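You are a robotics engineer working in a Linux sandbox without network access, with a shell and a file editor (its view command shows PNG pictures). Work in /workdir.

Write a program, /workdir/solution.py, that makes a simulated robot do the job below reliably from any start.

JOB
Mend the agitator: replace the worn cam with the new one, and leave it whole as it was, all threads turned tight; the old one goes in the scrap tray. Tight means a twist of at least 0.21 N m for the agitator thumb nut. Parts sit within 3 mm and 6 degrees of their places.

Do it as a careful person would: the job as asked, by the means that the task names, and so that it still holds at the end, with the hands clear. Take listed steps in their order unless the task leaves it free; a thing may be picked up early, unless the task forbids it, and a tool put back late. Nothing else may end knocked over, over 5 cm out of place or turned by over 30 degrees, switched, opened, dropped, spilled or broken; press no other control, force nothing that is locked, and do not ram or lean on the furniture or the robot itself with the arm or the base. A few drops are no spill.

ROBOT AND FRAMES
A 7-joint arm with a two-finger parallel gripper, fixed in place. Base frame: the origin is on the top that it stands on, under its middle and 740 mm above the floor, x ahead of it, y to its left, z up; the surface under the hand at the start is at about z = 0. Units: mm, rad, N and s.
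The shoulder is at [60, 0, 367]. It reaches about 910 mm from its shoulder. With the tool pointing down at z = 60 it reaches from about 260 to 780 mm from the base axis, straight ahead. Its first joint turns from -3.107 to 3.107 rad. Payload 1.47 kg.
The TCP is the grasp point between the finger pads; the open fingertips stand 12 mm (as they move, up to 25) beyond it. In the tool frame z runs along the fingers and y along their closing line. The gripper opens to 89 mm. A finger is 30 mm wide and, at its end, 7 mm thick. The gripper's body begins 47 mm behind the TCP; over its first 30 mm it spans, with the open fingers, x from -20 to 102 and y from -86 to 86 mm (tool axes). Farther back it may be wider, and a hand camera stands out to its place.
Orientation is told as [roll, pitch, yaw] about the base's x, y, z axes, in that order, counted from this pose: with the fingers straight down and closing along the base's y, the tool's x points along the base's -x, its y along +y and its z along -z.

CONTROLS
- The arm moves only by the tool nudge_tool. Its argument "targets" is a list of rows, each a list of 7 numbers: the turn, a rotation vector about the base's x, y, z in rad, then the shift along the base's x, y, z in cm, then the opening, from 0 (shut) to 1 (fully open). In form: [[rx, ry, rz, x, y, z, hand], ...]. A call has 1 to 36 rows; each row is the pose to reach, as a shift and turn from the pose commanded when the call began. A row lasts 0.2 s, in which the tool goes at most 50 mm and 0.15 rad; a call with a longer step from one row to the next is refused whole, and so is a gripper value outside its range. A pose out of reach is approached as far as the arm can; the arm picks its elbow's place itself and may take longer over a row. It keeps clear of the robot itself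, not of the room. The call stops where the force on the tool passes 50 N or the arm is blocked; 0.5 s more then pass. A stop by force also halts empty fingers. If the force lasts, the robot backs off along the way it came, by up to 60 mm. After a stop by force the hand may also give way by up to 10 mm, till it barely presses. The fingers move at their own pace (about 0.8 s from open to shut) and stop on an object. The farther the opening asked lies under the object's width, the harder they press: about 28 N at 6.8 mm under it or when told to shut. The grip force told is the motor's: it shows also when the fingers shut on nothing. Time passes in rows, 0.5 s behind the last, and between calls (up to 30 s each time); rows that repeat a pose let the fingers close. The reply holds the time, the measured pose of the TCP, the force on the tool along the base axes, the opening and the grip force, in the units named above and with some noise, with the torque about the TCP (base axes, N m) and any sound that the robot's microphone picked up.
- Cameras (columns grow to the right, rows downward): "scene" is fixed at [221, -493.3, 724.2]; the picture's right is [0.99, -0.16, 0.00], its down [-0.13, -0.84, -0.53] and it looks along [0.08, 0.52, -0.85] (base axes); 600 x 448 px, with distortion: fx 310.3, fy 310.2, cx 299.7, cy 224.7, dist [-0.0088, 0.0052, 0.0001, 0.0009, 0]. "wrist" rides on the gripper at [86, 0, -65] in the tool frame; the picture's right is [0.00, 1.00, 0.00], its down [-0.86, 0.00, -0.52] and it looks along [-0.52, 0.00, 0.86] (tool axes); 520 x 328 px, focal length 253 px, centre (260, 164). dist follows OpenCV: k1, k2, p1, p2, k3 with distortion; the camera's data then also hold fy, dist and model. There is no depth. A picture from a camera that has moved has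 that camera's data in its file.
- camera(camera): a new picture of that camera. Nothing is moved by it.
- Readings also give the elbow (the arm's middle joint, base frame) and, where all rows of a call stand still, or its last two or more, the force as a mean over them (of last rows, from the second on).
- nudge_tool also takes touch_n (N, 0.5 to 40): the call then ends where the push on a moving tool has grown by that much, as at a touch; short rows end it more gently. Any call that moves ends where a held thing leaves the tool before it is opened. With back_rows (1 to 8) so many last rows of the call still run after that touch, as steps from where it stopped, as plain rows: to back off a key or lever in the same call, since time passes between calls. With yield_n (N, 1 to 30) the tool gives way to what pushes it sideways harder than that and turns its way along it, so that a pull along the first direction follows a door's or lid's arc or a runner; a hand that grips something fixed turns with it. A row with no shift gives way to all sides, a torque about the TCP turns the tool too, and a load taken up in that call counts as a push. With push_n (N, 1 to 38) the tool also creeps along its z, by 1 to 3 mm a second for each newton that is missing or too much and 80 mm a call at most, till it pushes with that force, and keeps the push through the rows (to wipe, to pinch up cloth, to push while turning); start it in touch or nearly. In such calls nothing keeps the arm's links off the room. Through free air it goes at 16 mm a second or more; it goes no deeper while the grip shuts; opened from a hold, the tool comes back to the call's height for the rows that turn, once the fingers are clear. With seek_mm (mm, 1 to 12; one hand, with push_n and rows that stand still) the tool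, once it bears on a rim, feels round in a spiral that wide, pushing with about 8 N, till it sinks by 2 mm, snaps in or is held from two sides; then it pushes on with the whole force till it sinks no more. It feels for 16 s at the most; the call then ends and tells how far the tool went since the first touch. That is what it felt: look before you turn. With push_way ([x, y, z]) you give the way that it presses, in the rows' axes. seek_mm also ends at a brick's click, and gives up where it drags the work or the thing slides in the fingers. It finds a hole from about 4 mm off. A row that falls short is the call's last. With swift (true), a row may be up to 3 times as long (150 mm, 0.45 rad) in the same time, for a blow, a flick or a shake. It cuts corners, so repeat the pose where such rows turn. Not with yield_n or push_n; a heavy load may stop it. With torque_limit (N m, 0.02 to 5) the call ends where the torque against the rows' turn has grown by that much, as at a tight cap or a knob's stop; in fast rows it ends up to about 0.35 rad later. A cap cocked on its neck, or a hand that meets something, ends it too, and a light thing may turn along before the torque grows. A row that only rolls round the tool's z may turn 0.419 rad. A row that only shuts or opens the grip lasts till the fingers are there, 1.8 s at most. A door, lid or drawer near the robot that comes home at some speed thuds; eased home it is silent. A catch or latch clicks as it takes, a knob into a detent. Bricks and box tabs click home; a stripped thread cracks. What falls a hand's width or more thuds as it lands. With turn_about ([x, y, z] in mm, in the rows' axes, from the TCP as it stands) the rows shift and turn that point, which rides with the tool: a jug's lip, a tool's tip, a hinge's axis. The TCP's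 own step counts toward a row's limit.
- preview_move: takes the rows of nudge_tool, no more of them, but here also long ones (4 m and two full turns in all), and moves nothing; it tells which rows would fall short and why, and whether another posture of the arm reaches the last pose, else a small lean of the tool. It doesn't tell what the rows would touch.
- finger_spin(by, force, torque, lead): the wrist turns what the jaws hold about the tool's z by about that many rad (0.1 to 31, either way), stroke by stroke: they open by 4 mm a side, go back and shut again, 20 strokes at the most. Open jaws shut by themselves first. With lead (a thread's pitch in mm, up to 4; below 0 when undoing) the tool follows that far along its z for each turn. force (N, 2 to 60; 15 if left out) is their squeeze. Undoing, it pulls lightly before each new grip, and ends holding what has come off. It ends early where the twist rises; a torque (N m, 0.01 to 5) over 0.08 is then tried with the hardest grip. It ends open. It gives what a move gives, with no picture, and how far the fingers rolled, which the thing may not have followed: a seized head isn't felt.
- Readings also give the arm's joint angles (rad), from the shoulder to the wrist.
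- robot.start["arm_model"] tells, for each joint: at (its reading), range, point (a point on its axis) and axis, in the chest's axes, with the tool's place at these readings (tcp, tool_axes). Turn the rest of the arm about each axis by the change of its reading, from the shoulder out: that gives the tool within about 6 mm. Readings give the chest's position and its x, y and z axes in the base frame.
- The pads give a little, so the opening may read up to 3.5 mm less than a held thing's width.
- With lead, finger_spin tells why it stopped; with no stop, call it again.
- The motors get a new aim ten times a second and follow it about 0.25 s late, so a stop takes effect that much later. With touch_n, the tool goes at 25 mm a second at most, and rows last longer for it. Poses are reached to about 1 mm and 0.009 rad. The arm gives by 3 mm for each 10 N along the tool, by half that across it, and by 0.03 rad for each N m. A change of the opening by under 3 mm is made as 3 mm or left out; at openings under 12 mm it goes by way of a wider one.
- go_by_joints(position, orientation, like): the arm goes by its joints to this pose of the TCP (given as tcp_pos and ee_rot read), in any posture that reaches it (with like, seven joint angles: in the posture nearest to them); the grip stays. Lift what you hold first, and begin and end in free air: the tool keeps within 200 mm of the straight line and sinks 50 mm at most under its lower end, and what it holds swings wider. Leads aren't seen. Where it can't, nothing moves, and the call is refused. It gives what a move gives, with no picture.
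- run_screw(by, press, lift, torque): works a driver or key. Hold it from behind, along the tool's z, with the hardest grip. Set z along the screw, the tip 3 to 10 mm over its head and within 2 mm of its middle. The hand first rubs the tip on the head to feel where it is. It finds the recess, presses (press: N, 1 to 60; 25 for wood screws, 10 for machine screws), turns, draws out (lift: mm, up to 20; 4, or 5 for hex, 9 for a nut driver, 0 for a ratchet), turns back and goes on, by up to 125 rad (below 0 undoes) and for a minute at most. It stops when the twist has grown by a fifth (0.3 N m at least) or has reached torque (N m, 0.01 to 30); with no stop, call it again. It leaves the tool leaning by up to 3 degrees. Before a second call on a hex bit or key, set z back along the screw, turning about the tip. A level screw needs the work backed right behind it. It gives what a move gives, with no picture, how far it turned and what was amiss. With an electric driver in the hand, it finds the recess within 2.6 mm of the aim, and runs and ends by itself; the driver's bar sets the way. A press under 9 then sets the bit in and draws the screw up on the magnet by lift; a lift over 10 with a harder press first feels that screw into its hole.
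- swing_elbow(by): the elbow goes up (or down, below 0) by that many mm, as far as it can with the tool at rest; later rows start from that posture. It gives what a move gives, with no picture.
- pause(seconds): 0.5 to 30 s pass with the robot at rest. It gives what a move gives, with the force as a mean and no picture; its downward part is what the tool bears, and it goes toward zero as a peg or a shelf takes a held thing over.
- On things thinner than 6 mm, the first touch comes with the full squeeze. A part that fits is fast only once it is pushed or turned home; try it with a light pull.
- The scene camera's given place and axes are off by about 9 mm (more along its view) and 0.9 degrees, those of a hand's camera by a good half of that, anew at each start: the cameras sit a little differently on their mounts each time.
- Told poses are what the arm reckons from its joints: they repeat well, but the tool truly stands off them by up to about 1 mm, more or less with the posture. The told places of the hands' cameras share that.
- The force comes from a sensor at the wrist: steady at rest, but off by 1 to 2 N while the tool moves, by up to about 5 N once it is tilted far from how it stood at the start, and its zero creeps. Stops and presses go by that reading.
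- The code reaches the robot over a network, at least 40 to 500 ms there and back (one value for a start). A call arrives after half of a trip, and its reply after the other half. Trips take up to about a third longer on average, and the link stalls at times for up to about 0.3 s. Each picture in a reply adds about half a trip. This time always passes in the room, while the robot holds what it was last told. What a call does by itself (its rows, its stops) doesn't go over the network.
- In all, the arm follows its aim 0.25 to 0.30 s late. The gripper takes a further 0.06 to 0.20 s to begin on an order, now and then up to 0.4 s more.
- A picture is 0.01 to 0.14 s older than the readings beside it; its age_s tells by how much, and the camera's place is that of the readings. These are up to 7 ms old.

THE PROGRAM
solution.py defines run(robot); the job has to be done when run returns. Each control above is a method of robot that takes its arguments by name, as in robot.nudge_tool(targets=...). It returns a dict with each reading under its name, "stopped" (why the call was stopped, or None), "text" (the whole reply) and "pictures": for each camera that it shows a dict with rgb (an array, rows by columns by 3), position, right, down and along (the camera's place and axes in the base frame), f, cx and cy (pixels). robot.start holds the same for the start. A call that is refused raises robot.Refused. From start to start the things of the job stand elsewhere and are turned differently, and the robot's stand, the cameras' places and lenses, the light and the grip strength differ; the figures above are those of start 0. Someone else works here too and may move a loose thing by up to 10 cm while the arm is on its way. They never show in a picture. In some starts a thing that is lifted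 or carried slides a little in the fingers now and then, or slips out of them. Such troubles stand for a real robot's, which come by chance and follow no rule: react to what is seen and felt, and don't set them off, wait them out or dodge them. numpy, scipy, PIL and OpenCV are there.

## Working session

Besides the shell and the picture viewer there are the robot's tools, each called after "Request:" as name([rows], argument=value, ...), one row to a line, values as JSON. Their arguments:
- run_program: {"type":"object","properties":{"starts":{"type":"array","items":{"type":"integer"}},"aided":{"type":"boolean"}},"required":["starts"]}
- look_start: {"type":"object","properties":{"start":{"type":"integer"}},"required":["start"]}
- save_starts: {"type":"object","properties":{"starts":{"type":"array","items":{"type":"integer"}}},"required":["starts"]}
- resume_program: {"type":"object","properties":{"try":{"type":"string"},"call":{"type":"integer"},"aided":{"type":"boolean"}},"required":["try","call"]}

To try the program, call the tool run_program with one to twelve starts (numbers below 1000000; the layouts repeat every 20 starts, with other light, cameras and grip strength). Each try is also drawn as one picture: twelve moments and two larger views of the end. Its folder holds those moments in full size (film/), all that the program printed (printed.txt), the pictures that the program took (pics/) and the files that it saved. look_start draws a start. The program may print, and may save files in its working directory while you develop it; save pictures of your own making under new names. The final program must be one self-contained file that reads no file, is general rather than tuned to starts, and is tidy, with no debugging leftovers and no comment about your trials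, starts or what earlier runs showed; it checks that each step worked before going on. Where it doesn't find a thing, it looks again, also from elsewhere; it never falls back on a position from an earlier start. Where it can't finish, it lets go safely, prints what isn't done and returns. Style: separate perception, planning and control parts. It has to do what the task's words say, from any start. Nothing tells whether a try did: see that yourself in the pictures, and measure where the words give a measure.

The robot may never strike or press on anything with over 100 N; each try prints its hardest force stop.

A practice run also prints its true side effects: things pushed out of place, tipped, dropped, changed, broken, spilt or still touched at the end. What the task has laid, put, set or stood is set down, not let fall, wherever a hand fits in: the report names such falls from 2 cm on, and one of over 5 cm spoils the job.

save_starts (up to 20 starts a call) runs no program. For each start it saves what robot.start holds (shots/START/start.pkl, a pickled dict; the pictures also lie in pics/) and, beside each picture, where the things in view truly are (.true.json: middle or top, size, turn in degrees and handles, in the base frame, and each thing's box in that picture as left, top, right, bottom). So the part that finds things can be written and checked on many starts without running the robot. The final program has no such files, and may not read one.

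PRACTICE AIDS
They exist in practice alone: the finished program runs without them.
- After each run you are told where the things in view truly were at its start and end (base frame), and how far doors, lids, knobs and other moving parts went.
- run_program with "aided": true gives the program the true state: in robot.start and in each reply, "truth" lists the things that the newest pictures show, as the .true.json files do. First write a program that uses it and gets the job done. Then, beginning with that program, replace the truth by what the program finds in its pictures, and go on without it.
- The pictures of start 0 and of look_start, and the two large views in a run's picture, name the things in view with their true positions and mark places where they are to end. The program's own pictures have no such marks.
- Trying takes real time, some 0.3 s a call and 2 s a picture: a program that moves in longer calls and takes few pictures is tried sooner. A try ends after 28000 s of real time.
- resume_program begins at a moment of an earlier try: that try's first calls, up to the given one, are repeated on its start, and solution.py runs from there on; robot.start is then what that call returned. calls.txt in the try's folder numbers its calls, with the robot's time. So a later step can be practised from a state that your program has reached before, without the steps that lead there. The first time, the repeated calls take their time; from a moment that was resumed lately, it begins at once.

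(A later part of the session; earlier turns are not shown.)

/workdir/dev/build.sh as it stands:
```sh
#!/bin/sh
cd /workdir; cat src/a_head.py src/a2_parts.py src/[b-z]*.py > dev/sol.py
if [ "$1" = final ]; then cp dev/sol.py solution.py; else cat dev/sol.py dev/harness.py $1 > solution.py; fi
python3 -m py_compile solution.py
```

```bash
cd /workdir && cat dev/verify.py dev/mishaps.py; python3 dev/verify.py pics/verify.png 057
```

```text
import sys,glob,cv2,numpy as np,json
tiles=[]
for d in sorted(sum((glob.glob(f'/workdir/runs/{r}_*') for r in sys.argv[2:]),[])):
    ns=sorted(int(p.split('/')[-1].split('_')[0]) for p in glob.glob(d+'/pics/*_wrist.png'))[1:]
    ts=[float(l.split()[1]) for l in open(d+'/calls.txt') if 'camera' in l]
    gaps=np.diff(ts); k=max(np.argsort(gaps)[-2:])+1
    im=cv2.imread(f'{d}/pics/{ns[k]:03d}_wrist.png')[70:260,175:345]
    im=cv2.resize(im,None,fx=1.2,fy=1.2,interpolation=cv2.INTER_CUBIC); cv2.putText(im,d[-4:],(3,14),0,0.5,(0,255,255),1); tiles.append(im)
while len(tiles)%8: tiles.append(tiles[0]*0)
cv2.imwrite(sys.argv[1],np.vstack([np.hstack(tiles[k:k+8]) for k in range(0,len(tiles),8)]))
import sys,glob,cv2,numpy as np
rows=[]
for d in sys.argv[2:]:
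    d=glob.glob(f'/workdir/runs/{d}')[0]
    ns=sorted(int(p.split('/')[-1].split('_')[0]) for p in glob.glob(d+'/pics/*_wrist.png'))[1:]
    k=0
    for l in open(d+'/calls.txt'):
        if 'camera' in l: k+=1
        if 'pause' in l:
            t=[]
            for j in (k-1,k,k+1,k+3):
                im=cv2.resize(cv2.imread(f'{d}/pics/{ns[min(j,len(ns)-1)]:03d}_wrist.png'),None,fx=.42,fy=.42,interpolation=cv2.INTER_AREA)
                cv2.putText(im,f'{d[-4:]} #{l.split()[0]} {l.split()[1]}s' if j<k else str(ns[min(j,len(ns)-1)]),(3,14),0,0.5,(0,255,255),1); t.append(im)
            rows.append(np.hstack(t))
if len(rows)%2: rows.append(rows[0]*0)
cv2.imwrite(sys.argv[1],np.vstack([np.hstack(rows[k:k+2]) for k in range(0,len(rows),2)]))
```

View /workdir/pics/verify.png

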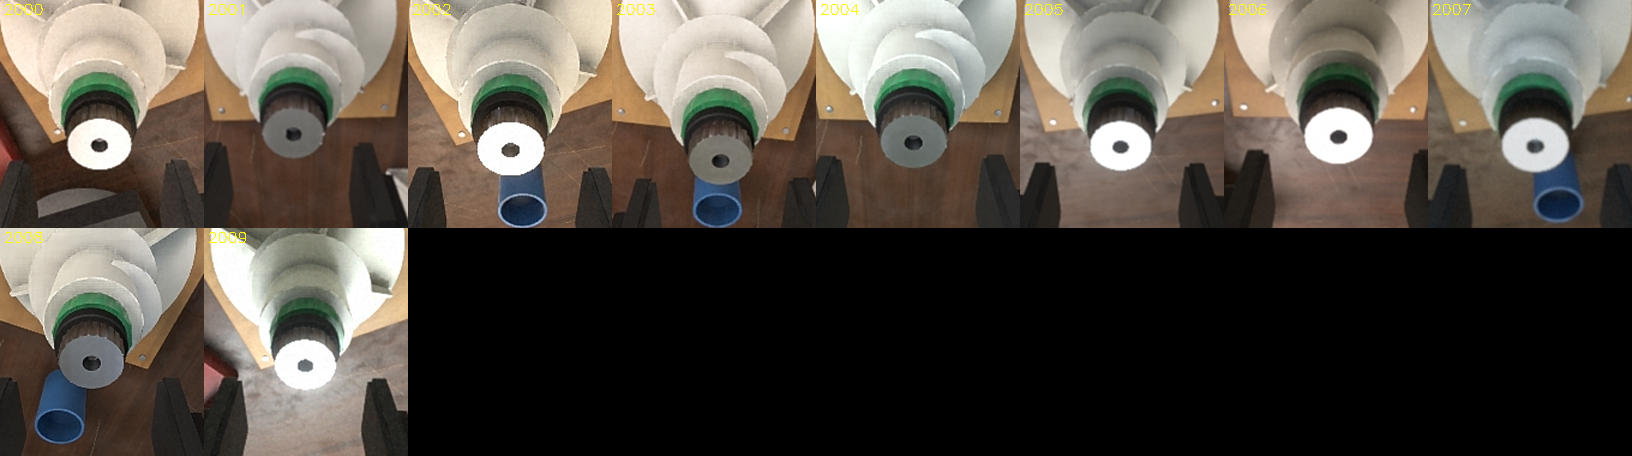

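```bash
cd /workdir && cat dev/t_rival.py; python3 dev/mishaps.py pics/mis.png 057_start2005 057_start2006 057_start2007 057_start2008 057_start2009; nproc
```

```text
import sys; sys.path.insert(0,'/workdir/dev')
from zoom import *
for run,part,g,b,far,near in groups(['seal','thumb nut']):
    if not near: continue
    c=np.array(g['truth']['centre']); s,p=find_anyhow(near,part,c)
    r=SEAL if part is NUT else NUT
    s2,p2=find_anyhow(near,r,p.middle)
    print(run[-2:],part.name[-4:],f"t{g['truth']['tilt']} true {s:.2f} low {lowest(part,p):.1f} rest {b.can_rest(part,p)} | rival {s2:.2f} d {np.linalg.norm(p2.middle-p.middle):.1f}")
near=[pic(shot('033_start126',i)) for i in (18,19,20)]
for part in (NUT,SEAL): print(part.name,find_anyhow(near,part,np.array([407,42,200.])))
2
```

View /workdir/pics/mis.png

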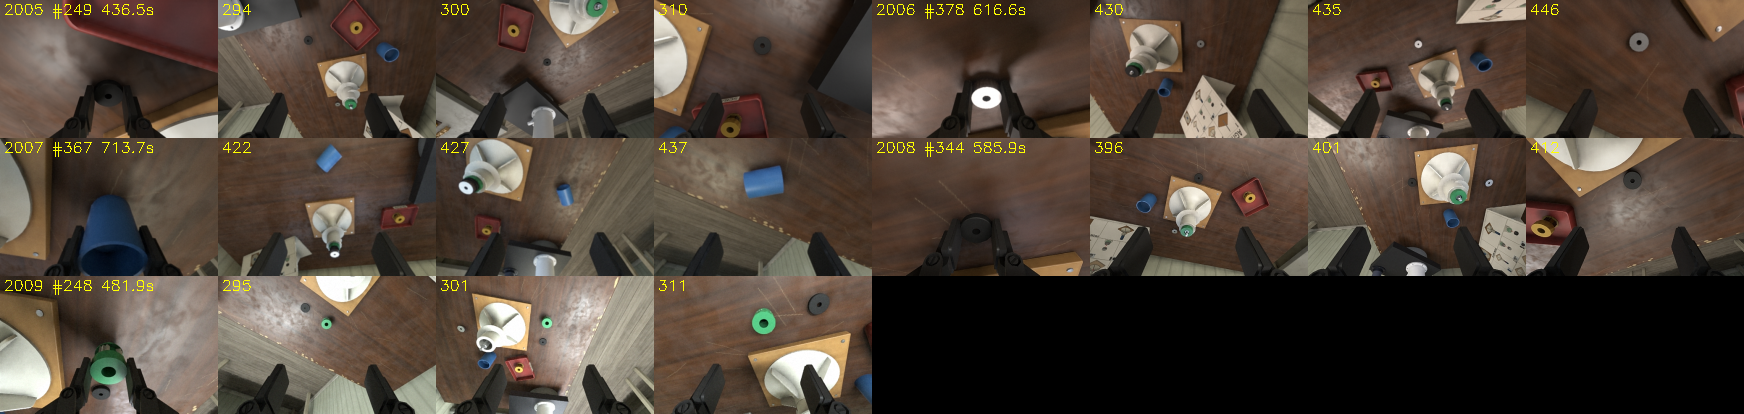

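```bash
cd /workdir/dev && timeout 560 python3 t_rival.py 2>&1 | tail -70
```

```text
20  nut t180 true 0.96 low 0.0 rest True | rival 0.20 d 3.4
20 seal t0 true 0.78 low -1.4 rest True | rival 0.21 d 30.2
21  nut t90 true 0.60 low 16.0 rest True | rival 0.17 d 32.3
21 seal t90 true 0.67 low 1.0 rest True | rival 0.35 d 15.7
22  nut t180 true 0.97 low -0.4 rest True | rival 0.29 d 24.8
22 seal t31 true 0.84 low 0.9 rest True | rival 0.64 d 2.2
23  nut t0 true 0.97 low 0.3 rest True | rival 0.27 d 23.5
23 seal t166 true 0.78 low 17.0 rest True | rival 0.54 d 4.0
25  nut t180 true 0.98 low -0.4 rest True | rival 0.12 d 3.2
25 seal t18 true 0.91 low 18.8 rest True | rival 0.72 d 19.5
26  nut t158 true 0.81 low 16.7 rest True | rival 0.12 d 33.1
26 seal t0 true 0.88 low 0.1 rest True | rival 0.55 d 2.9
27  nut t180 true 0.93 low 0.3 rest True | rival 0.26 d 3.3
27 seal t90 true 0.76 low 0.6 rest True | rival 0.34 d 16.7
28  nut t9 true 0.84 low 15.3 rest True | rival 0.19 d 28.1
28 seal t0 true 0.89 low -0.4 rest True | rival 0.59 d 3.6
29  nut t90 true 0.71 low 15.9 rest True | rival 0.17 d 25.6
29 seal t0 true 0.84 low 1.1 rest True | rival 0.53 d 2.8
30  nut t0 true 0.96 low 0.3 rest True | rival 0.41 d 3.7
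30 seal t0 true 0.89 low 0.4 rest True | rival 0.54 d 3.2
31  nut t180 true 0.95 low 15.7 rest True | rival 0.23 d 23.7
31 seal t23 true 0.91 low 17.1 rest True | rival 0.41 d 32.1
32  nut t161 true 0.83 low 15.6 rest True | rival 0.24 d 20.1
32 seal t180 true 0.85 low 0.8 rest True | rival 0.53 d 2.5
Traceback (most recent call last):
  File "/workdir/dev/t_rival.py", line 9, in <module>
    near=[pic(shot('033_start126',i)) for i in (18,19,20)]
              ~~~~^^^^^^^^^^^^^^^^^^
  File "/workdir/dev/zoom.py", line 10, in shot
    if run not in _c: _c.clear(); _c[run]=load(run)
                                          ~~~~^^^^^
  File "/workdir/dev/view.py", line 6, in load
    S=pickle.load(open(f'/workdir/runs/{run}/shots.pkl','rb'))
                  ~~~~^^^^^^^^^^^^^^^^^^^^^^^^^^^^^^^^^^^^^^^
FileNotFoundError: [Errno 2] No such file or directory: '/workdir/runs/033_start126/shots.pkl'
```

```bash
cd /workdir && dev/build.sh final && cp solution.py keep/solution_058.py && rm -rf keep/src_058 && cp -r src keep/src_058 && (python3 -m pyflakes solution.py 2>&1 | head); grep -n "open(\|pickle\|truth\|print(" solution.py; df -h /workdir | tail -1
```

```text
python3.13: No module named pyflakes
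1929:            print(f"Stopped: {trouble}. Not done: {'; '.join(name for name, _ in steps[index:])}.")
1931:    print("The agitator is mended.")
/dev/vda        252G  6.0G   76G   8% /
```

Request:
run_program(starts=[2010,2011,2012,2013,2014,2015,2016,2017,2018,2019])

```text
start 2010: the program ran to its end; ended at 717 s after 384 calls; force stops 0; side effects: none; picture: runs/058_start2010/film.png
truly, at the start (base frame, mm): agitator base middle [409.0, 41.0, 86.0], turned -45.0 degrees; agitator auger middle [409.0, 41.0, 131.0], turned -45.0 degrees; new cam middle [561.0, -266.0, 17.0], turned -54.0 degrees; softener cup middle [409.0, 41.0, 214.0], turned -45.0 degrees; scrap top [221.0, 271.0, 4.0], turned -51.0 degrees
truly, at the end (base frame, mm): agitator base middle [409.0, 41.0, 86.0], turned -45.0 degrees; agitator auger middle [409.0, 41.0, 131.0], turned -45.0 degrees; softener cup middle [409.0, 41.0, 214.0], turned -44.0 degrees; worn cam middle [223.0, 270.0, 21.0], turned 21.0 degrees; scrap top [221.0, 271.0, 4.0], turned -51.0 degrees
The agitator is mended.

start 2011: the program ran to its end; ended at 759 s after 421 calls; force stops 0; side effects: none; picture: runs/058_start2011/film.png
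truly, at the start (base frame, mm): agitator base middle [338.0, -30.0, 86.0], turned -45.0 degrees; agitator auger middle [338.0, -30.0, 131.0], turned -45.0 degrees; new cam middle [387.0, -265.0, 17.0], turned -69.0 degrees; softener cup middle [338.0, -30.0, 214.0], turned -45.0 degrees; scrap top [171.0, 247.0, 4.0], turned -66.0 degrees
truly, at the end (base frame, mm): agitator base middle [338.0, -30.0, 86.0], turned -45.0 degrees; agitator auger middle [338.0, -30.0, 131.0], turned -46.0 degrees; softener cup middle [338.0, -30.0, 214.0], turned -50.0 degrees; worn cam middle [171.0, 246.0, 21.0], turned 12.0 degrees; scrap top [171.0, 247.0, 4.0], turned -66.0 degrees
The agitator is mended.

start 2012: the program ran to its end; ended at 818 s after 487 calls; force stops 0; side effects: none; picture: runs/058_start2012/film.png
truly, at the start (base frame, mm): agitator base middle [318.0, -260.0, 86.0], turned -90.0 degrees; agitator auger middle [318.0, -260.0, 131.0], turned -90.0 degrees; softener cup middle [318.0, -260.0, 214.0], turned -90.0 degrees; scrap top [414.0, 11.0, 4.0], turned -102.0 degrees
truly, at the end (base frame, mm): agitator base middle [318.0, -260.0, 86.0], turned -90.0 degrees; agitator auger middle [318.0, -260.0, 131.0], turned -90.0 degrees; softener cup middle [318.0, -260.0, 214.0], turned -90.0 degrees; worn cam middle [413.0, 9.0, 21.0], turned -51.0 degrees; scrap top [414.0, 11.0, 4.0], turned -102.0 degrees
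The agitator is mended.

start 2013: the program ran to its end; ended at 1112 s after 567 calls; force stops 0; side effects: none; picture: runs/058_start2013/film.png
truly, at the start (base frame, mm): agitator base middle [440.0, -318.0, 86.0], turned -180.0 degrees; agitator auger middle [440.0, -318.0, 131.0], turned -180.0 degrees; new cam middle [229.0, -246.0, 17.0], turned -20.0 degrees; softener cup middle [440.0, -318.0, 214.0], turned -180.0 degrees; scrap top [744.0, -176.0, 4.0], turned -168.0 degrees
truly, at the end (base frame, mm): agitator base middle [440.0, -318.0, 86.0], turned 180.0 degrees; agitator auger middle [441.0, -319.0, 131.0], turned 180.0 degrees; softener cup middle [441.0, -319.0, 214.0], turned 125.0 degrees; worn cam middle [745.0, -179.0, 21.0], turned 166.0 degrees; scrap top [744.0, -176.0, 4.0], turned -168.0 degrees
The agitator is mended.

start 2014: the program ran to its end; ended at 1086 s after 562 calls; force stops 0; side effects: none; picture: runs/058_start2014/film.png
truly, at the start (base frame, mm): agitator base middle [409.0, 41.0, 86.0], turned -45.0 degrees; agitator auger middle [409.0, 41.0, 131.0], turned -45.0 degrees; new cam middle [601.0, -175.0, 17.0], turned -74.0 degrees; softener cup middle [409.0, 41.0, 214.0], turned -45.0 degrees; scrap top [315.0, 271.0, 4.0], turned -63.0 degrees
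truly, at the end (base frame, mm): agitator base middle [409.0, 41.0, 86.0], turned -45.0 degrees; agitator auger middle [409.0, 41.0, 131.0], turned -45.0 degrees; softener cup middle [409.0, 41.0, 214.0], turned -39.0 degrees; worn cam middle [315.0, 269.0, 21.0], turned 10.0 degrees; scrap top [315.0, 271.0, 4.0], turned -63.0 degrees; scrap tray middle [315.0, 271.0, 15.0], turned -63.0 degrees
The agitator is mended.

start 2015: the program ran to its end; ended at 746 s after 400 calls; force stops 0; side effects: none; picture: runs/058_start2015/film.png
truly, at the start (base frame, mm): agitator base middle [168.0, -260.0, 86.0], turned -90.0 degrees; agitator auger middle [168.0, -260.0, 131.0], turned -90.0 degrees; new cam middle [202.0, -430.0, 17.0], turned 176.0 degrees; softener cup middle [168.0, -260.0, 214.0], turned -90.0 degrees; scrap top [267.0, -7.0, 4.0], turned -109.0 degrees
truly, at the end (base frame, mm): agitator base middle [168.0, -260.0, 86.0], turned -90.0 degrees; agitator auger middle [168.0, -261.0, 131.0], turned -90.0 degrees; softener cup middle [168.0, -261.0, 214.0], turned -90.0 degrees; worn cam middle [278.0, -13.0, 21.0], turned -43.0 degrees; scrap top [267.0, -7.0, 4.0], turned -109.0 degrees; scrap tray middle [267.0, -7.0, 15.0], turned -109.0 degrees
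The agitator is mended.

start 2016: the program ran to its end; ended at 858 s after 477 calls; force stops 0; side effects: none; picture: runs/058_start2016/film.png
truly, at the start (base frame, mm): agitator base middle [560.0, 318.0, 86.0], turned 0.0 degrees; agitator auger middle [560.0, 318.0, 131.0], turned 0.0 degrees; new cam middle [761.0, 131.0, 17.0], turned 91.0 degrees; softener cup middle [560.0, 318.0, 214.0], turned 0.0 degrees; scrap top [316.0, 296.0, 4.0], turned 16.0 degrees
truly, at the end (base frame, mm): agitator base middle [560.0, 318.0, 86.0], turned 0.0 degrees; agitator auger middle [561.0, 318.0, 131.0], turned 0.0 degrees; softener cup middle [561.0, 318.0, 214.0], turned 0.0 degrees; worn cam middle [323.0, 301.0, 21.0], turned 32.0 degrees; scrap top [316.0, 296.0, 4.0], turned 16.0 degrees; scrap tray middle [316.0, 296.0, 15.0], turned 16.0 degrees
The agitator is mended.

start 2017: the program ran to its end; ended at 713 s after 403 calls; force stops 0; side effects: none; picture: runs/058_start2017/film.png
truly, at the start (base frame, mm): agitator base middle [610.0, 168.0, 86.0], turned 0.0 degrees; agitator auger middle [610.0, 168.0, 131.0], turned 0.0 degrees; new cam middle [739.0, -50.0, 17.0], turned -166.0 degrees; softener cup middle [610.0, 168.0, 214.0], turned 0.0 degrees; scrap top [362.0, 62.0, 4.0], turned -9.0 degrees
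truly, at the end (base frame, mm): agitator base middle [610.0, 168.0, 86.0], turned 0.0 degrees; agitator auger middle [610.0, 168.0, 131.0], turned 0.0 degrees; softener cup middle [610.0, 168.0, 214.0], turned 1.0 degrees; worn cam middle [361.0, 65.0, 21.0], turned 49.0 degrees; scrap top [362.0, 62.0, 4.0], turned -9.0 degrees; scrap tray middle [362.0, 62.0, 15.0], turned -9.0 degrees
The agitator is mended.

start 2018: the program ran to its end; ended at 765 s after 401 calls; force stops 0; side effects: none; picture: runs/058_start2018/film.png
truly, at the start (base frame, mm): agitator base middle [318.0, -160.0, 86.0], turned -90.0 degrees; agitator auger middle [318.0, -160.0, 131.0], turned -90.0 degrees; new cam middle [226.0, -436.0, 17.0], turned 51.0 degrees; softener cup middle [318.0, -160.0, 214.0], turned -90.0 degrees; scrap top [389.0, 196.0, 4.0], turned -88.0 degrees
truly, at the end (base frame, mm): agitator base middle [318.0, -160.0, 86.0], turned -90.0 degrees; agitator auger middle [319.0, -160.0, 131.0], turned -90.0 degrees; softener cup middle [319.0, -160.0, 214.0], turned -90.0 degrees; worn cam middle [389.0, 194.0, 21.0], turned -60.0 degrees; scrap top [389.0, 196.0, 4.0], turned -88.0 degrees
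The agitator is mended.

start 2019: the program ran to its end; ended at 713 s after 406 calls; force stops 0; side effects: none; picture: runs/058_start2019/film.png
truly, at the start (base frame, mm): agitator base middle [218.0, -260.0, 86.0], turned -90.0 degrees; agitator auger middle [218.0, -260.0, 131.0], turned -90.0 degrees; new cam middle [209.0, -514.0, 17.0], turned -65.0 degrees; softener cup middle [218.0, -260.0, 214.0], turned -90.0 degrees; scrap top [304.0, -23.0, 4.0], turned -81.0 degrees
truly, at the end (base frame, mm): agitator base middle [218.0, -260.0, 86.0], turned -90.0 degrees; agitator auger middle [218.0, -261.0, 131.0], turned -90.0 degrees; softener cup middle [218.0, -261.0, 214.0], turned -90.0 degrees; worn cam middle [305.0, -23.0, 21.0], turned -24.0 degrees; scrap top [304.0, -23.0, 4.0], turned -81.0 degrees; scrap tray middle [304.0, -23.0, 15.0], turned -81.0 degrees
The agitator is mended.
```

```bash
cd /workdir && grep -c pause runs/058_*/calls.txt; python3 dev/verify.py pics/verify.png 058; python3 dev/mishaps.py pics/mis.png $(grep -l pause runs/058_*/calls.txt | cut -d/ -f2)
```

```text
runs/058_start2010/calls.txt:0
runs/058_start2011/calls.txt:0
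runs/058_start2012/calls.txt:1
runs/058_start2013/calls.txt:1
runs/058_start2014/calls.txt:3
runs/058_start2015/calls.txt:0
runs/058_start2016/calls.txt:0
runs/058_start2017/calls.txt:0
runs/058_start2018/calls.txt:0
runs/058_start2019/calls.txt:0
```

View /workdir/pics/verify.png

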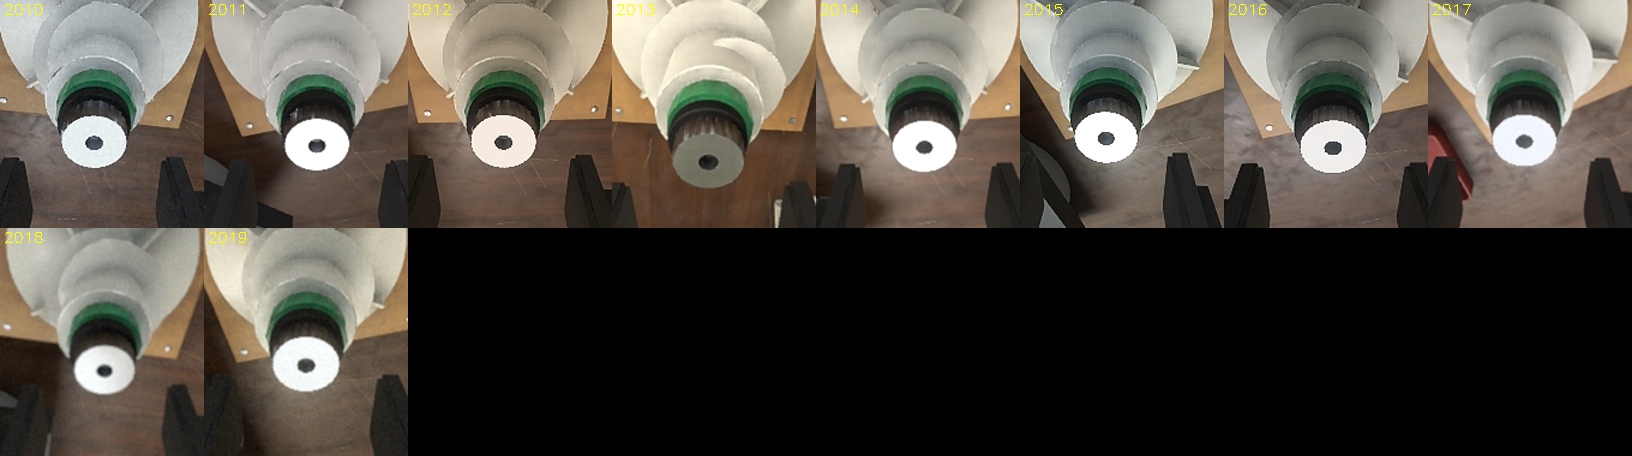

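View /workdir/pics/mis.png

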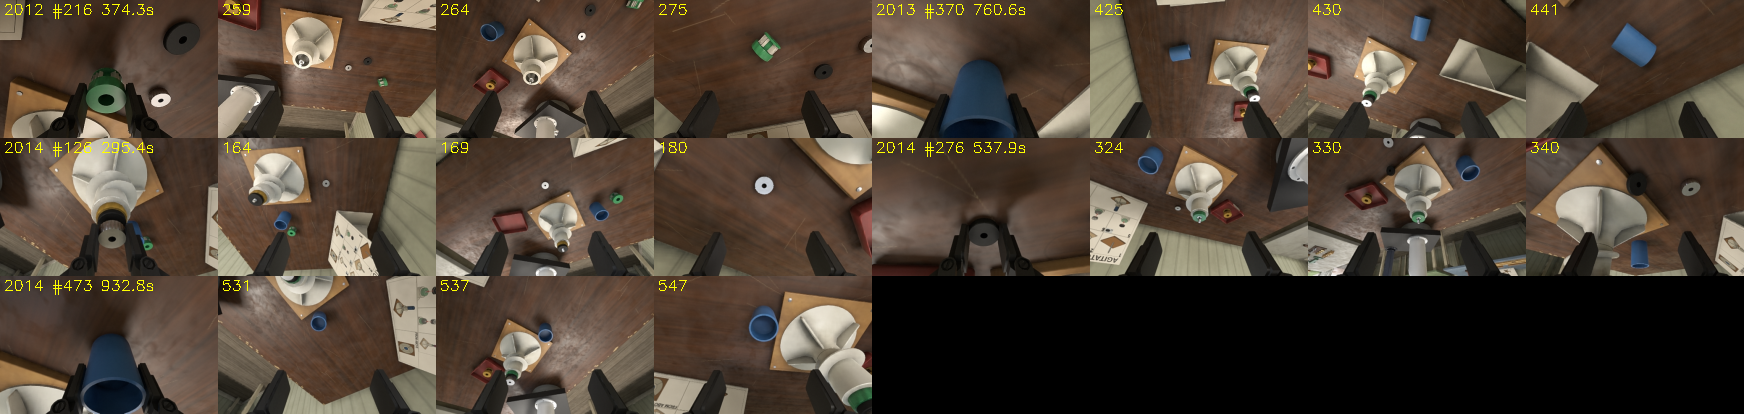

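Request:
run_program(starts=[2020,2021,2022,2023,2024,2025,2026,2027,2028,2029])

```text
start 2020: the program ran to its end; ended at 705 s after 389 calls; force stops 0; side effects: none; picture: runs/059_start2020/film.png
truly, at the start (base frame, mm): agitator base middle [318.0, -160.0, 86.0], turned -90.0 degrees; agitator auger middle [318.0, -160.0, 131.0], turned -90.0 degrees; new cam middle [342.0, -390.0, 17.0], turned 63.0 degrees; softener cup middle [318.0, -160.0, 214.0], turned -90.0 degrees; scrap top [231.0, 85.0, 4.0], turned -97.0 degrees
truly, at the end (base frame, mm): agitator base middle [318.0, -160.0, 86.0], turned -90.0 degrees; agitator auger middle [319.0, -160.0, 131.0], turned -90.0 degrees; softener cup middle [319.0, -160.0, 214.0], turned -90.0 degrees; worn cam middle [264.0, 125.0, 21.0], turned -42.0 degrees; scrap top [231.0, 85.0, 4.0], turned -97.0 degrees; scrap tray middle [231.0, 85.0, 15.0], turned -97.0 degrees
The agitator is mended.

start 2021: the program ran to its end; ended at 695 s after 409 calls; force stops 0; side effects: none; picture: runs/059_start2021/film.png
truly, at the start (base frame, mm): agitator base middle [268.0, 490.0, 86.0], turned -90.0 degrees; agitator auger middle [268.0, 490.0, 131.0], turned -90.0 degrees; new cam middle [287.0, 322.0, 17.0], turned -179.0 degrees; softener cup middle [268.0, 490.0, 214.0], turned -90.0 degrees; scrap top [119.0, 713.0, 4.0], turned -61.0 degrees
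truly, at the end (base frame, mm): agitator base middle [268.0, 490.0, 86.0], turned -90.0 degrees; agitator auger middle [268.0, 490.0, 131.0], turned -90.0 degrees; softener cup middle [268.0, 490.0, 214.0], turned -91.0 degrees; worn cam middle [119.0, 716.0, 21.0], turned -57.0 degrees; scrap top [119.0, 713.0, 4.0], turned -61.0 degrees; scrap tray middle [119.0, 713.0, 15.0], turned -61.0 degrees
The agitator is mended.

start 2022: the program ran to its end; ended at 692 s after 447 calls; force stops 1, the hardest at 50 N; side effects: none; picture: runs/059_start2022/film.png
truly, at the start (base frame, mm): agitator base middle [318.0, -560.0, 86.0], turned -90.0 degrees; agitator auger middle [318.0, -560.0, 131.0], turned -90.0 degrees; new cam middle [232.0, -766.0, 17.0], turned -20.0 degrees; softener cup middle [318.0, -560.0, 214.0], turned -90.0 degrees; scrap top [279.0, -259.0, 4.0], turned -55.0 degrees
truly, at the end (base frame, mm): agitator base middle [319.0, -559.0, 86.0], turned -90.0 degrees; agitator auger middle [319.0, -559.0, 131.0], turned -90.0 degrees; new cam middle [319.0, -560.0, 173.0], turned 10.0 degrees; agitator seal middle [318.0, -559.0, 195.0], turned -83.0 degrees; agitator thumb nut middle [139.0, -860.0, 15.0], turned 48.0 degrees; softener cup middle [400.0, -371.0, 38.0], turned -73.0 degrees; worn cam middle [283.0, -260.0, 21.0], turned -31.0 degrees; scrap top [279.0, -259.0, 4.0], turned -55.0 degrees; scrap tray middle [279.0, -259.0, 15.0], turned -55.0 degrees
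Stopped: the fingers missed the thumb nut. Not done: tighten the thumb nut; press the softener cup home.

start 2023: the program ran to its end; ended at 723 s after 397 calls; force stops 0; side effects: none; picture: runs/059_start2023/film.png
truly, at the start (base frame, mm): agitator base middle [490.0, -268.0, 86.0], turned -180.0 degrees; agitator auger middle [490.0, -268.0, 131.0], turned -180.0 degrees; new cam middle [309.0, -202.0, 17.0], turned -31.0 degrees; softener cup middle [490.0, -268.0, 214.0], turned -180.0 degrees; scrap top [755.0, -163.0, 4.0], turned 161.0 degrees; leaflet middle [250.0, -528.0, 133.0], turned 174.0 degrees
truly, at the end (base frame, mm): agitator base middle [490.0, -268.0, 86.0], turned -180.0 degrees; agitator auger middle [490.0, -268.0, 131.0], turned -180.0 degrees; softener cup middle [490.0, -268.0, 214.0], turned -180.0 degrees; worn cam middle [741.0, -160.0, 21.0], turned -158.0 degrees; scrap top [755.0, -163.0, 4.0], turned 161.0 degrees; leaflet middle [250.0, -528.0, 133.0], turned 174.0 degrees; scrap tray middle [755.0, -163.0, 15.0], turned 161.0 degrees
The agitator is mended.

start 2024: the program ran to its end; ended at 806 s after 403 calls; force stops 0; side effects: none; picture: runs/059_start2024/film.png
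truly, at the start (base frame, mm): agitator base middle [465.0, 15.0, 86.0], turned -135.0 degrees; agitator auger middle [465.0, 15.0, 131.0], turned -135.0 degrees; new cam middle [309.0, -147.0, 17.0], turned -114.0 degrees; softener cup middle [465.0, 15.0, 214.0], turned -135.0 degrees; scrap top [720.0, 259.0, 4.0], turned -111.0 degrees
truly, at the end (base frame, mm): agitator base middle [465.0, 15.0, 86.0], turned -135.0 degrees; agitator auger middle [466.0, 15.0, 131.0], turned -135.0 degrees; softener cup middle [466.0, 15.0, 214.0], turned -135.0 degrees; worn cam middle [722.0, 258.0, 21.0], turned -140.0 degrees; scrap top [720.0, 259.0, 4.0], turned -111.0 degrees
The agitator is mended.

start 2025: the program ran to its end; ended at 765 s after 421 calls; force stops 0; side effects: none; picture: runs/059_start2025/film.png
truly, at the start (base frame, mm): agitator base middle [460.0, 318.0, 86.0], turned 0.0 degrees; agitator auger middle [460.0, 318.0, 131.0], turned 0.0 degrees; new cam middle [711.0, 167.0, 17.0], turned -67.0 degrees; softener cup middle [460.0, 318.0, 214.0], turned 0.0 degrees; scrap top [222.0, 393.0, 4.0], turned 35.0 degrees
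truly, at the end (base frame, mm): agitator base middle [460.0, 318.0, 86.0], turned 0.0 degrees; agitator auger middle [461.0, 318.0, 131.0], turned 0.0 degrees; softener cup middle [461.0, 318.0, 214.0], turned -4.0 degrees; worn cam middle [222.0, 395.0, 21.0], turned 67.0 degrees; scrap top [222.0, 393.0, 4.0], turned 35.0 degrees; scrap tray middle [222.0, 393.0, 15.0], turned 35.0 degrees
The agitator is mended.

start 2026: the program ran to its end; ended at 793 s after 446 calls; force stops 0; side effects: none; picture: runs/059_start2026/film.png
truly, at the start (base frame, mm): agitator base middle [409.0, 41.0, 86.0], turned -45.0 degrees; agitator auger middle [409.0, 41.0, 131.0], turned -45.0 degrees; new cam middle [546.0, -171.0, 17.0], turned -2.0 degrees; softener cup middle [409.0, 41.0, 214.0], turned -45.0 degrees; scrap top [255.0, 326.0, 4.0], turned -58.0 degrees
truly, at the end (base frame, mm): agitator base middle [409.0, 41.0, 86.0], turned -45.0 degrees; agitator auger middle [409.0, 41.0, 131.0], turned -45.0 degrees; softener cup middle [409.0, 41.0, 214.0], turned -44.0 degrees; worn cam middle [257.0, 325.0, 21.0], turned 21.0 degrees; scrap top [255.0, 326.0, 4.0], turned -58.0 degrees
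The agitator is mended.

start 2027: the program ran to its end; ended at 757 s after 399 calls; force stops 0; side effects: none; picture: runs/059_start2027/film.png
truly, at the start (base frame, mm): agitator base middle [460.0, 318.0, 86.0], turned 0.0 degrees; agitator auger middle [460.0, 318.0, 131.0], turned 0.0 degrees; new cam middle [692.0, 188.0, 17.0], turned -18.0 degrees; softener cup middle [460.0, 318.0, 214.0], turned 0.0 degrees; scrap top [126.0, 343.0, 4.0], turned 0.0 degrees
truly, at the end (base frame, mm): agitator base middle [460.0, 318.0, 86.0], turned 0.0 degrees; agitator auger middle [461.0, 318.0, 131.0], turned 0.0 degrees; softener cup middle [461.0, 318.0, 214.0], turned -1.0 degrees; worn cam middle [125.0, 343.0, 21.0], turned 43.0 degrees; scrap top [126.0, 343.0, 4.0], turned 0.0 degrees
The agitator is mended.

start 2028: the program ran to its end; ended at 715 s after 405 calls; force stops 0; side effects: none; picture: runs/059_start2028/film.png
truly, at the start (base frame, mm): agitator base middle [536.0, 228.0, 86.0], turned -135.0 degrees; agitator auger middle [536.0, 228.0, 131.0], turned -135.0 degrees; new cam middle [324.0, 144.0, 17.0], turned -36.0 degrees; softener cup middle [536.0, 228.0, 214.0], turned -135.0 degrees; scrap top [624.0, 494.0, 4.0], turned -171.0 degrees
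truly, at the end (base frame, mm): agitator base middle [536.0, 228.0, 86.0], turned -135.0 degrees; agitator auger middle [537.0, 228.0, 131.0], turned -135.0 degrees; softener cup middle [537.0, 228.0, 214.0], turned -136.0 degrees; worn cam middle [613.0, 479.0, 21.0], turned -67.0 degrees; scrap top [624.0, 494.0, 4.0], turned -171.0 degrees; scrap tray middle [624.0, 494.0, 15.0], turned -171.0 degrees
The agitator is mended.

start 2029: the program ran to its end; ended at 763 s after 430 calls; force stops 0; side effects: none; picture: runs/059_start2029/film.png
truly, at the start (base frame, mm): agitator base middle [510.0, 268.0, 86.0], turned 0.0 degrees; agitator auger middle [510.0, 268.0, 131.0], turned 0.0 degrees; new cam middle [795.0, 69.0, 17.0], turned -61.0 degrees; softener cup middle [510.0, 268.0, 214.0], turned 0.0 degrees; scrap top [266.0, 173.0, 4.0], turned 23.0 degrees
truly, at the end (base frame, mm): agitator base middle [510.0, 268.0, 86.0], turned 0.0 degrees; agitator auger middle [511.0, 268.0, 131.0], turned 0.0 degrees; softener cup middle [511.0, 268.0, 214.0], turned 0.0 degrees; worn cam middle [292.0, 187.0, 21.0], turned 3.0 degrees; scrap top [266.0, 173.0, 4.0], turned 23.0 degrees; scrap tray middle [266.0, 173.0, 15.0], turned 23.0 degrees
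The agitator is mended.
```

View /workdir/runs/059_start2022/film.png

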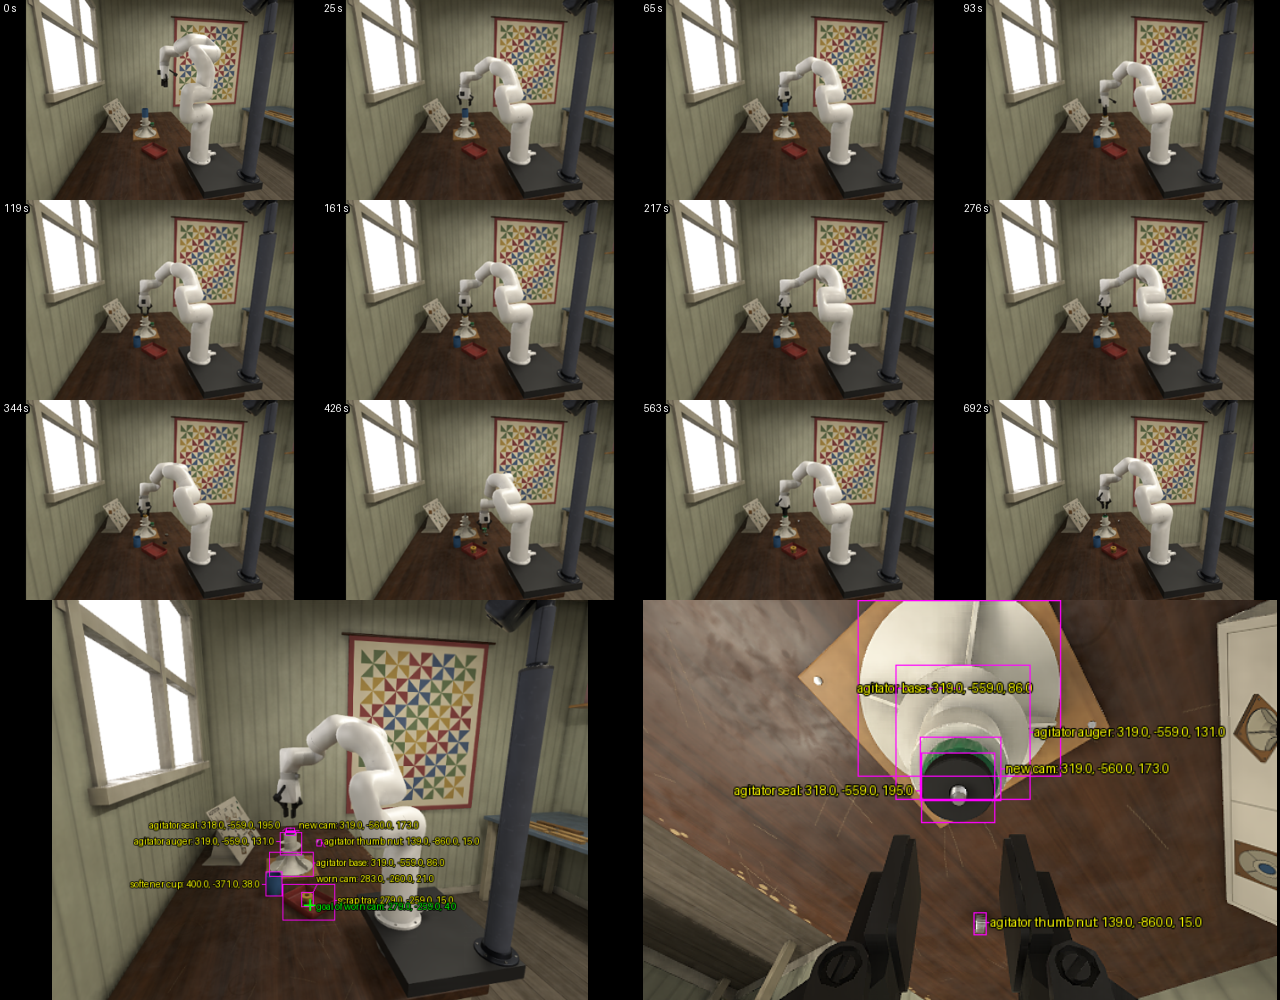

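```bash
cd /workdir && grep -c pause runs/059_*/calls.txt; grep -n pause runs/059_start2022/calls.txt; n=$(grep -n pause runs/059_start2022/calls.txt | head -1 | cut -d: -f1); tail -n +$((n-12)) runs/059_start2022/calls.txt | grep -v preview | cut -c1-150 | head -130; ls runs/059_start2022/pics | grep png | tail -50 | tr '\n' ' '
```

```text
runs/059_start2020/calls.txt:0
runs/059_start2021/calls.txt:0
runs/059_start2022/calls.txt:6
runs/059_start2023/calls.txt:0
runs/059_start2024/calls.txt:0
runs/059_start2025/calls.txt:0
runs/059_start2026/calls.txt:0
runs/059_start2027/calls.txt:0
runs/059_start2028/calls.txt:0
runs/059_start2029/calls.txt:0
354:354 563.3 s pause
371:371 587.4 s pause
389:389 612.6 s pause
407:407 637.2 s pause
425:425 662.5 s pause
445:445 689.1 s pause
342 537.3 s nudge_tool
343 538.2 s nudge_tool
344 539.9 s nudge_tool
345 540.8 s nudge_tool
346 546.9 s nudge_tool
347 548.3 s nudge_tool
348 549.1 s nudge_tool
349 551.0 s nudge_tool
350 556.1 s nudge_tool
351 558.4 s nudge_tool
352 559.2 s nudge_tool
353 560.7 s nudge_tool
354 563.3 s pause
355 564.5 s nudge_tool
356 565.8 s nudge_tool
357 567.2 s nudge_tool
358 568.1 s nudge_tool
359 570.4 s nudge_tool
360 571.2 s nudge_tool
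361 572.8 s nudge_tool
362 574.2 s nudge_tool
363 575.3 s nudge_tool
364 577.0 s nudge_tool
365 578.4 s nudge_tool
366 579.5 s nudge_tool
367 580.8 s nudge_tool
368 582.2 s nudge_tool
369 583.3 s nudge_tool
370 584.8 s nudge_tool
371 587.4 s pause
372 588.6 s nudge_tool
373 589.9 s nudge_tool
374 591.1 s nudge_tool
375 592.0 s nudge_tool
376 592.8 s nudge_tool
377 595.1 s nudge_tool
378 596.0 s nudge_tool
379 597.6 s nudge_tool
380 599.1 s nudge_tool
381 600.1 s nudge_tool
382 602.0 s nudge_tool
383 603.5 s nudge_tool
384 604.5 s nudge_tool
385 606.0 s nudge_tool
386 607.5 s nudge_tool
387 608.5 s nudge_tool
388 610.0 s nudge_tool
389 612.6 s pause
390 613.9 s nudge_tool
391 615.1 s nudge_tool
392 616.3 s nudge_tool
393 617.2 s nudge_tool
394 618.0 s nudge_tool
395 620.3 s nudge_tool
396 621.2 s nudge_tool
397 622.6 s nudge_tool
398 624.1 s nudge_tool
399 625.2 s nudge_tool
400 626.7 s nudge_tool
401 628.1 s nudge_tool
402 629.2 s nudge_tool
403 630.7 s nudge_tool
404 632.1 s nudge_tool
405 633.2 s nudge_tool
406 634.7 s nudge_tool
407 637.2 s pause
408 638.9 s nudge_tool
409 640.2 s nudge_tool
410 641.4 s nudge_tool
411 642.3 s nudge_tool
412 643.1 s nudge_tool
413 645.4 s nudge_tool
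414 646.3 s nudge_tool
415 647.9 s nudge_tool
416 649.4 s nudge_tool
417 650.5 s nudge_tool
418 651.9 s nudge_tool
419 653.4 s nudge_tool
420 654.5 s nudge_tool
421 655.9 s nudge_tool
422 657.4 s nudge_tool
423 658.5 s nudge_tool
424 659.9 s nudge_tool
425 662.5 s pause
426 664.0 s nudge_tool
427 665.3 s nudge_tool
428 666.4 s nudge_tool
429 667.3 s nudge_tool
430 668.2 s nudge_tool
431 670.4 s nudge_tool
432 671.3 s nudge_tool
433 672.8 s nudge_tool
434 674.2 s nudge_tool
435 675.3 s nudge_tool
436 676.8 s nudge_tool
437 678.2 s nudge_tool
438 679.3 s nudge_tool
439 680.8 s nudge_tool
440 682.2 s nudge_tool
441 683.3 s nudge_tool
442 684.1 s nudge_tool
443 685.0 s nudge_tool
444 686.5 s nudge_tool
445 689.1 s pause
446 690.5 s nudge_tool
447 691.8 s nudge_tool
000_scene.png 000_wrist.png 004_wrist.png 008_wrist.png 012_wrist.png 015_wrist.png 019_wrist.png 024_wrist.png 028_wrist.png 031_wrist.png 046_wrist.png 053_wrist.png 061_wrist.png 172_wrist.png 178_wrist.png 185_wrist.png 198_wrist.png 204_wrist.png 211_wrist.png 217_wrist.png 227_wrist.png 230_wrist.png 235_wrist.png 246_wrist.png 251_wrist.png 257_wrist.png 262_wrist.png 267_wrist.png 275_wrist.png 281_wrist.png 287_wrist.png 292_wrist.png 298_wrist.png 301_wrist.png 306_wrist.png 320_wrist.png 326_wrist.png 333_wrist.png 338_wrist.png 344_wrist.png 359_wrist.png 365_wrist.png 371_wrist.png 376_wrist.png 383_wrist.png 
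```

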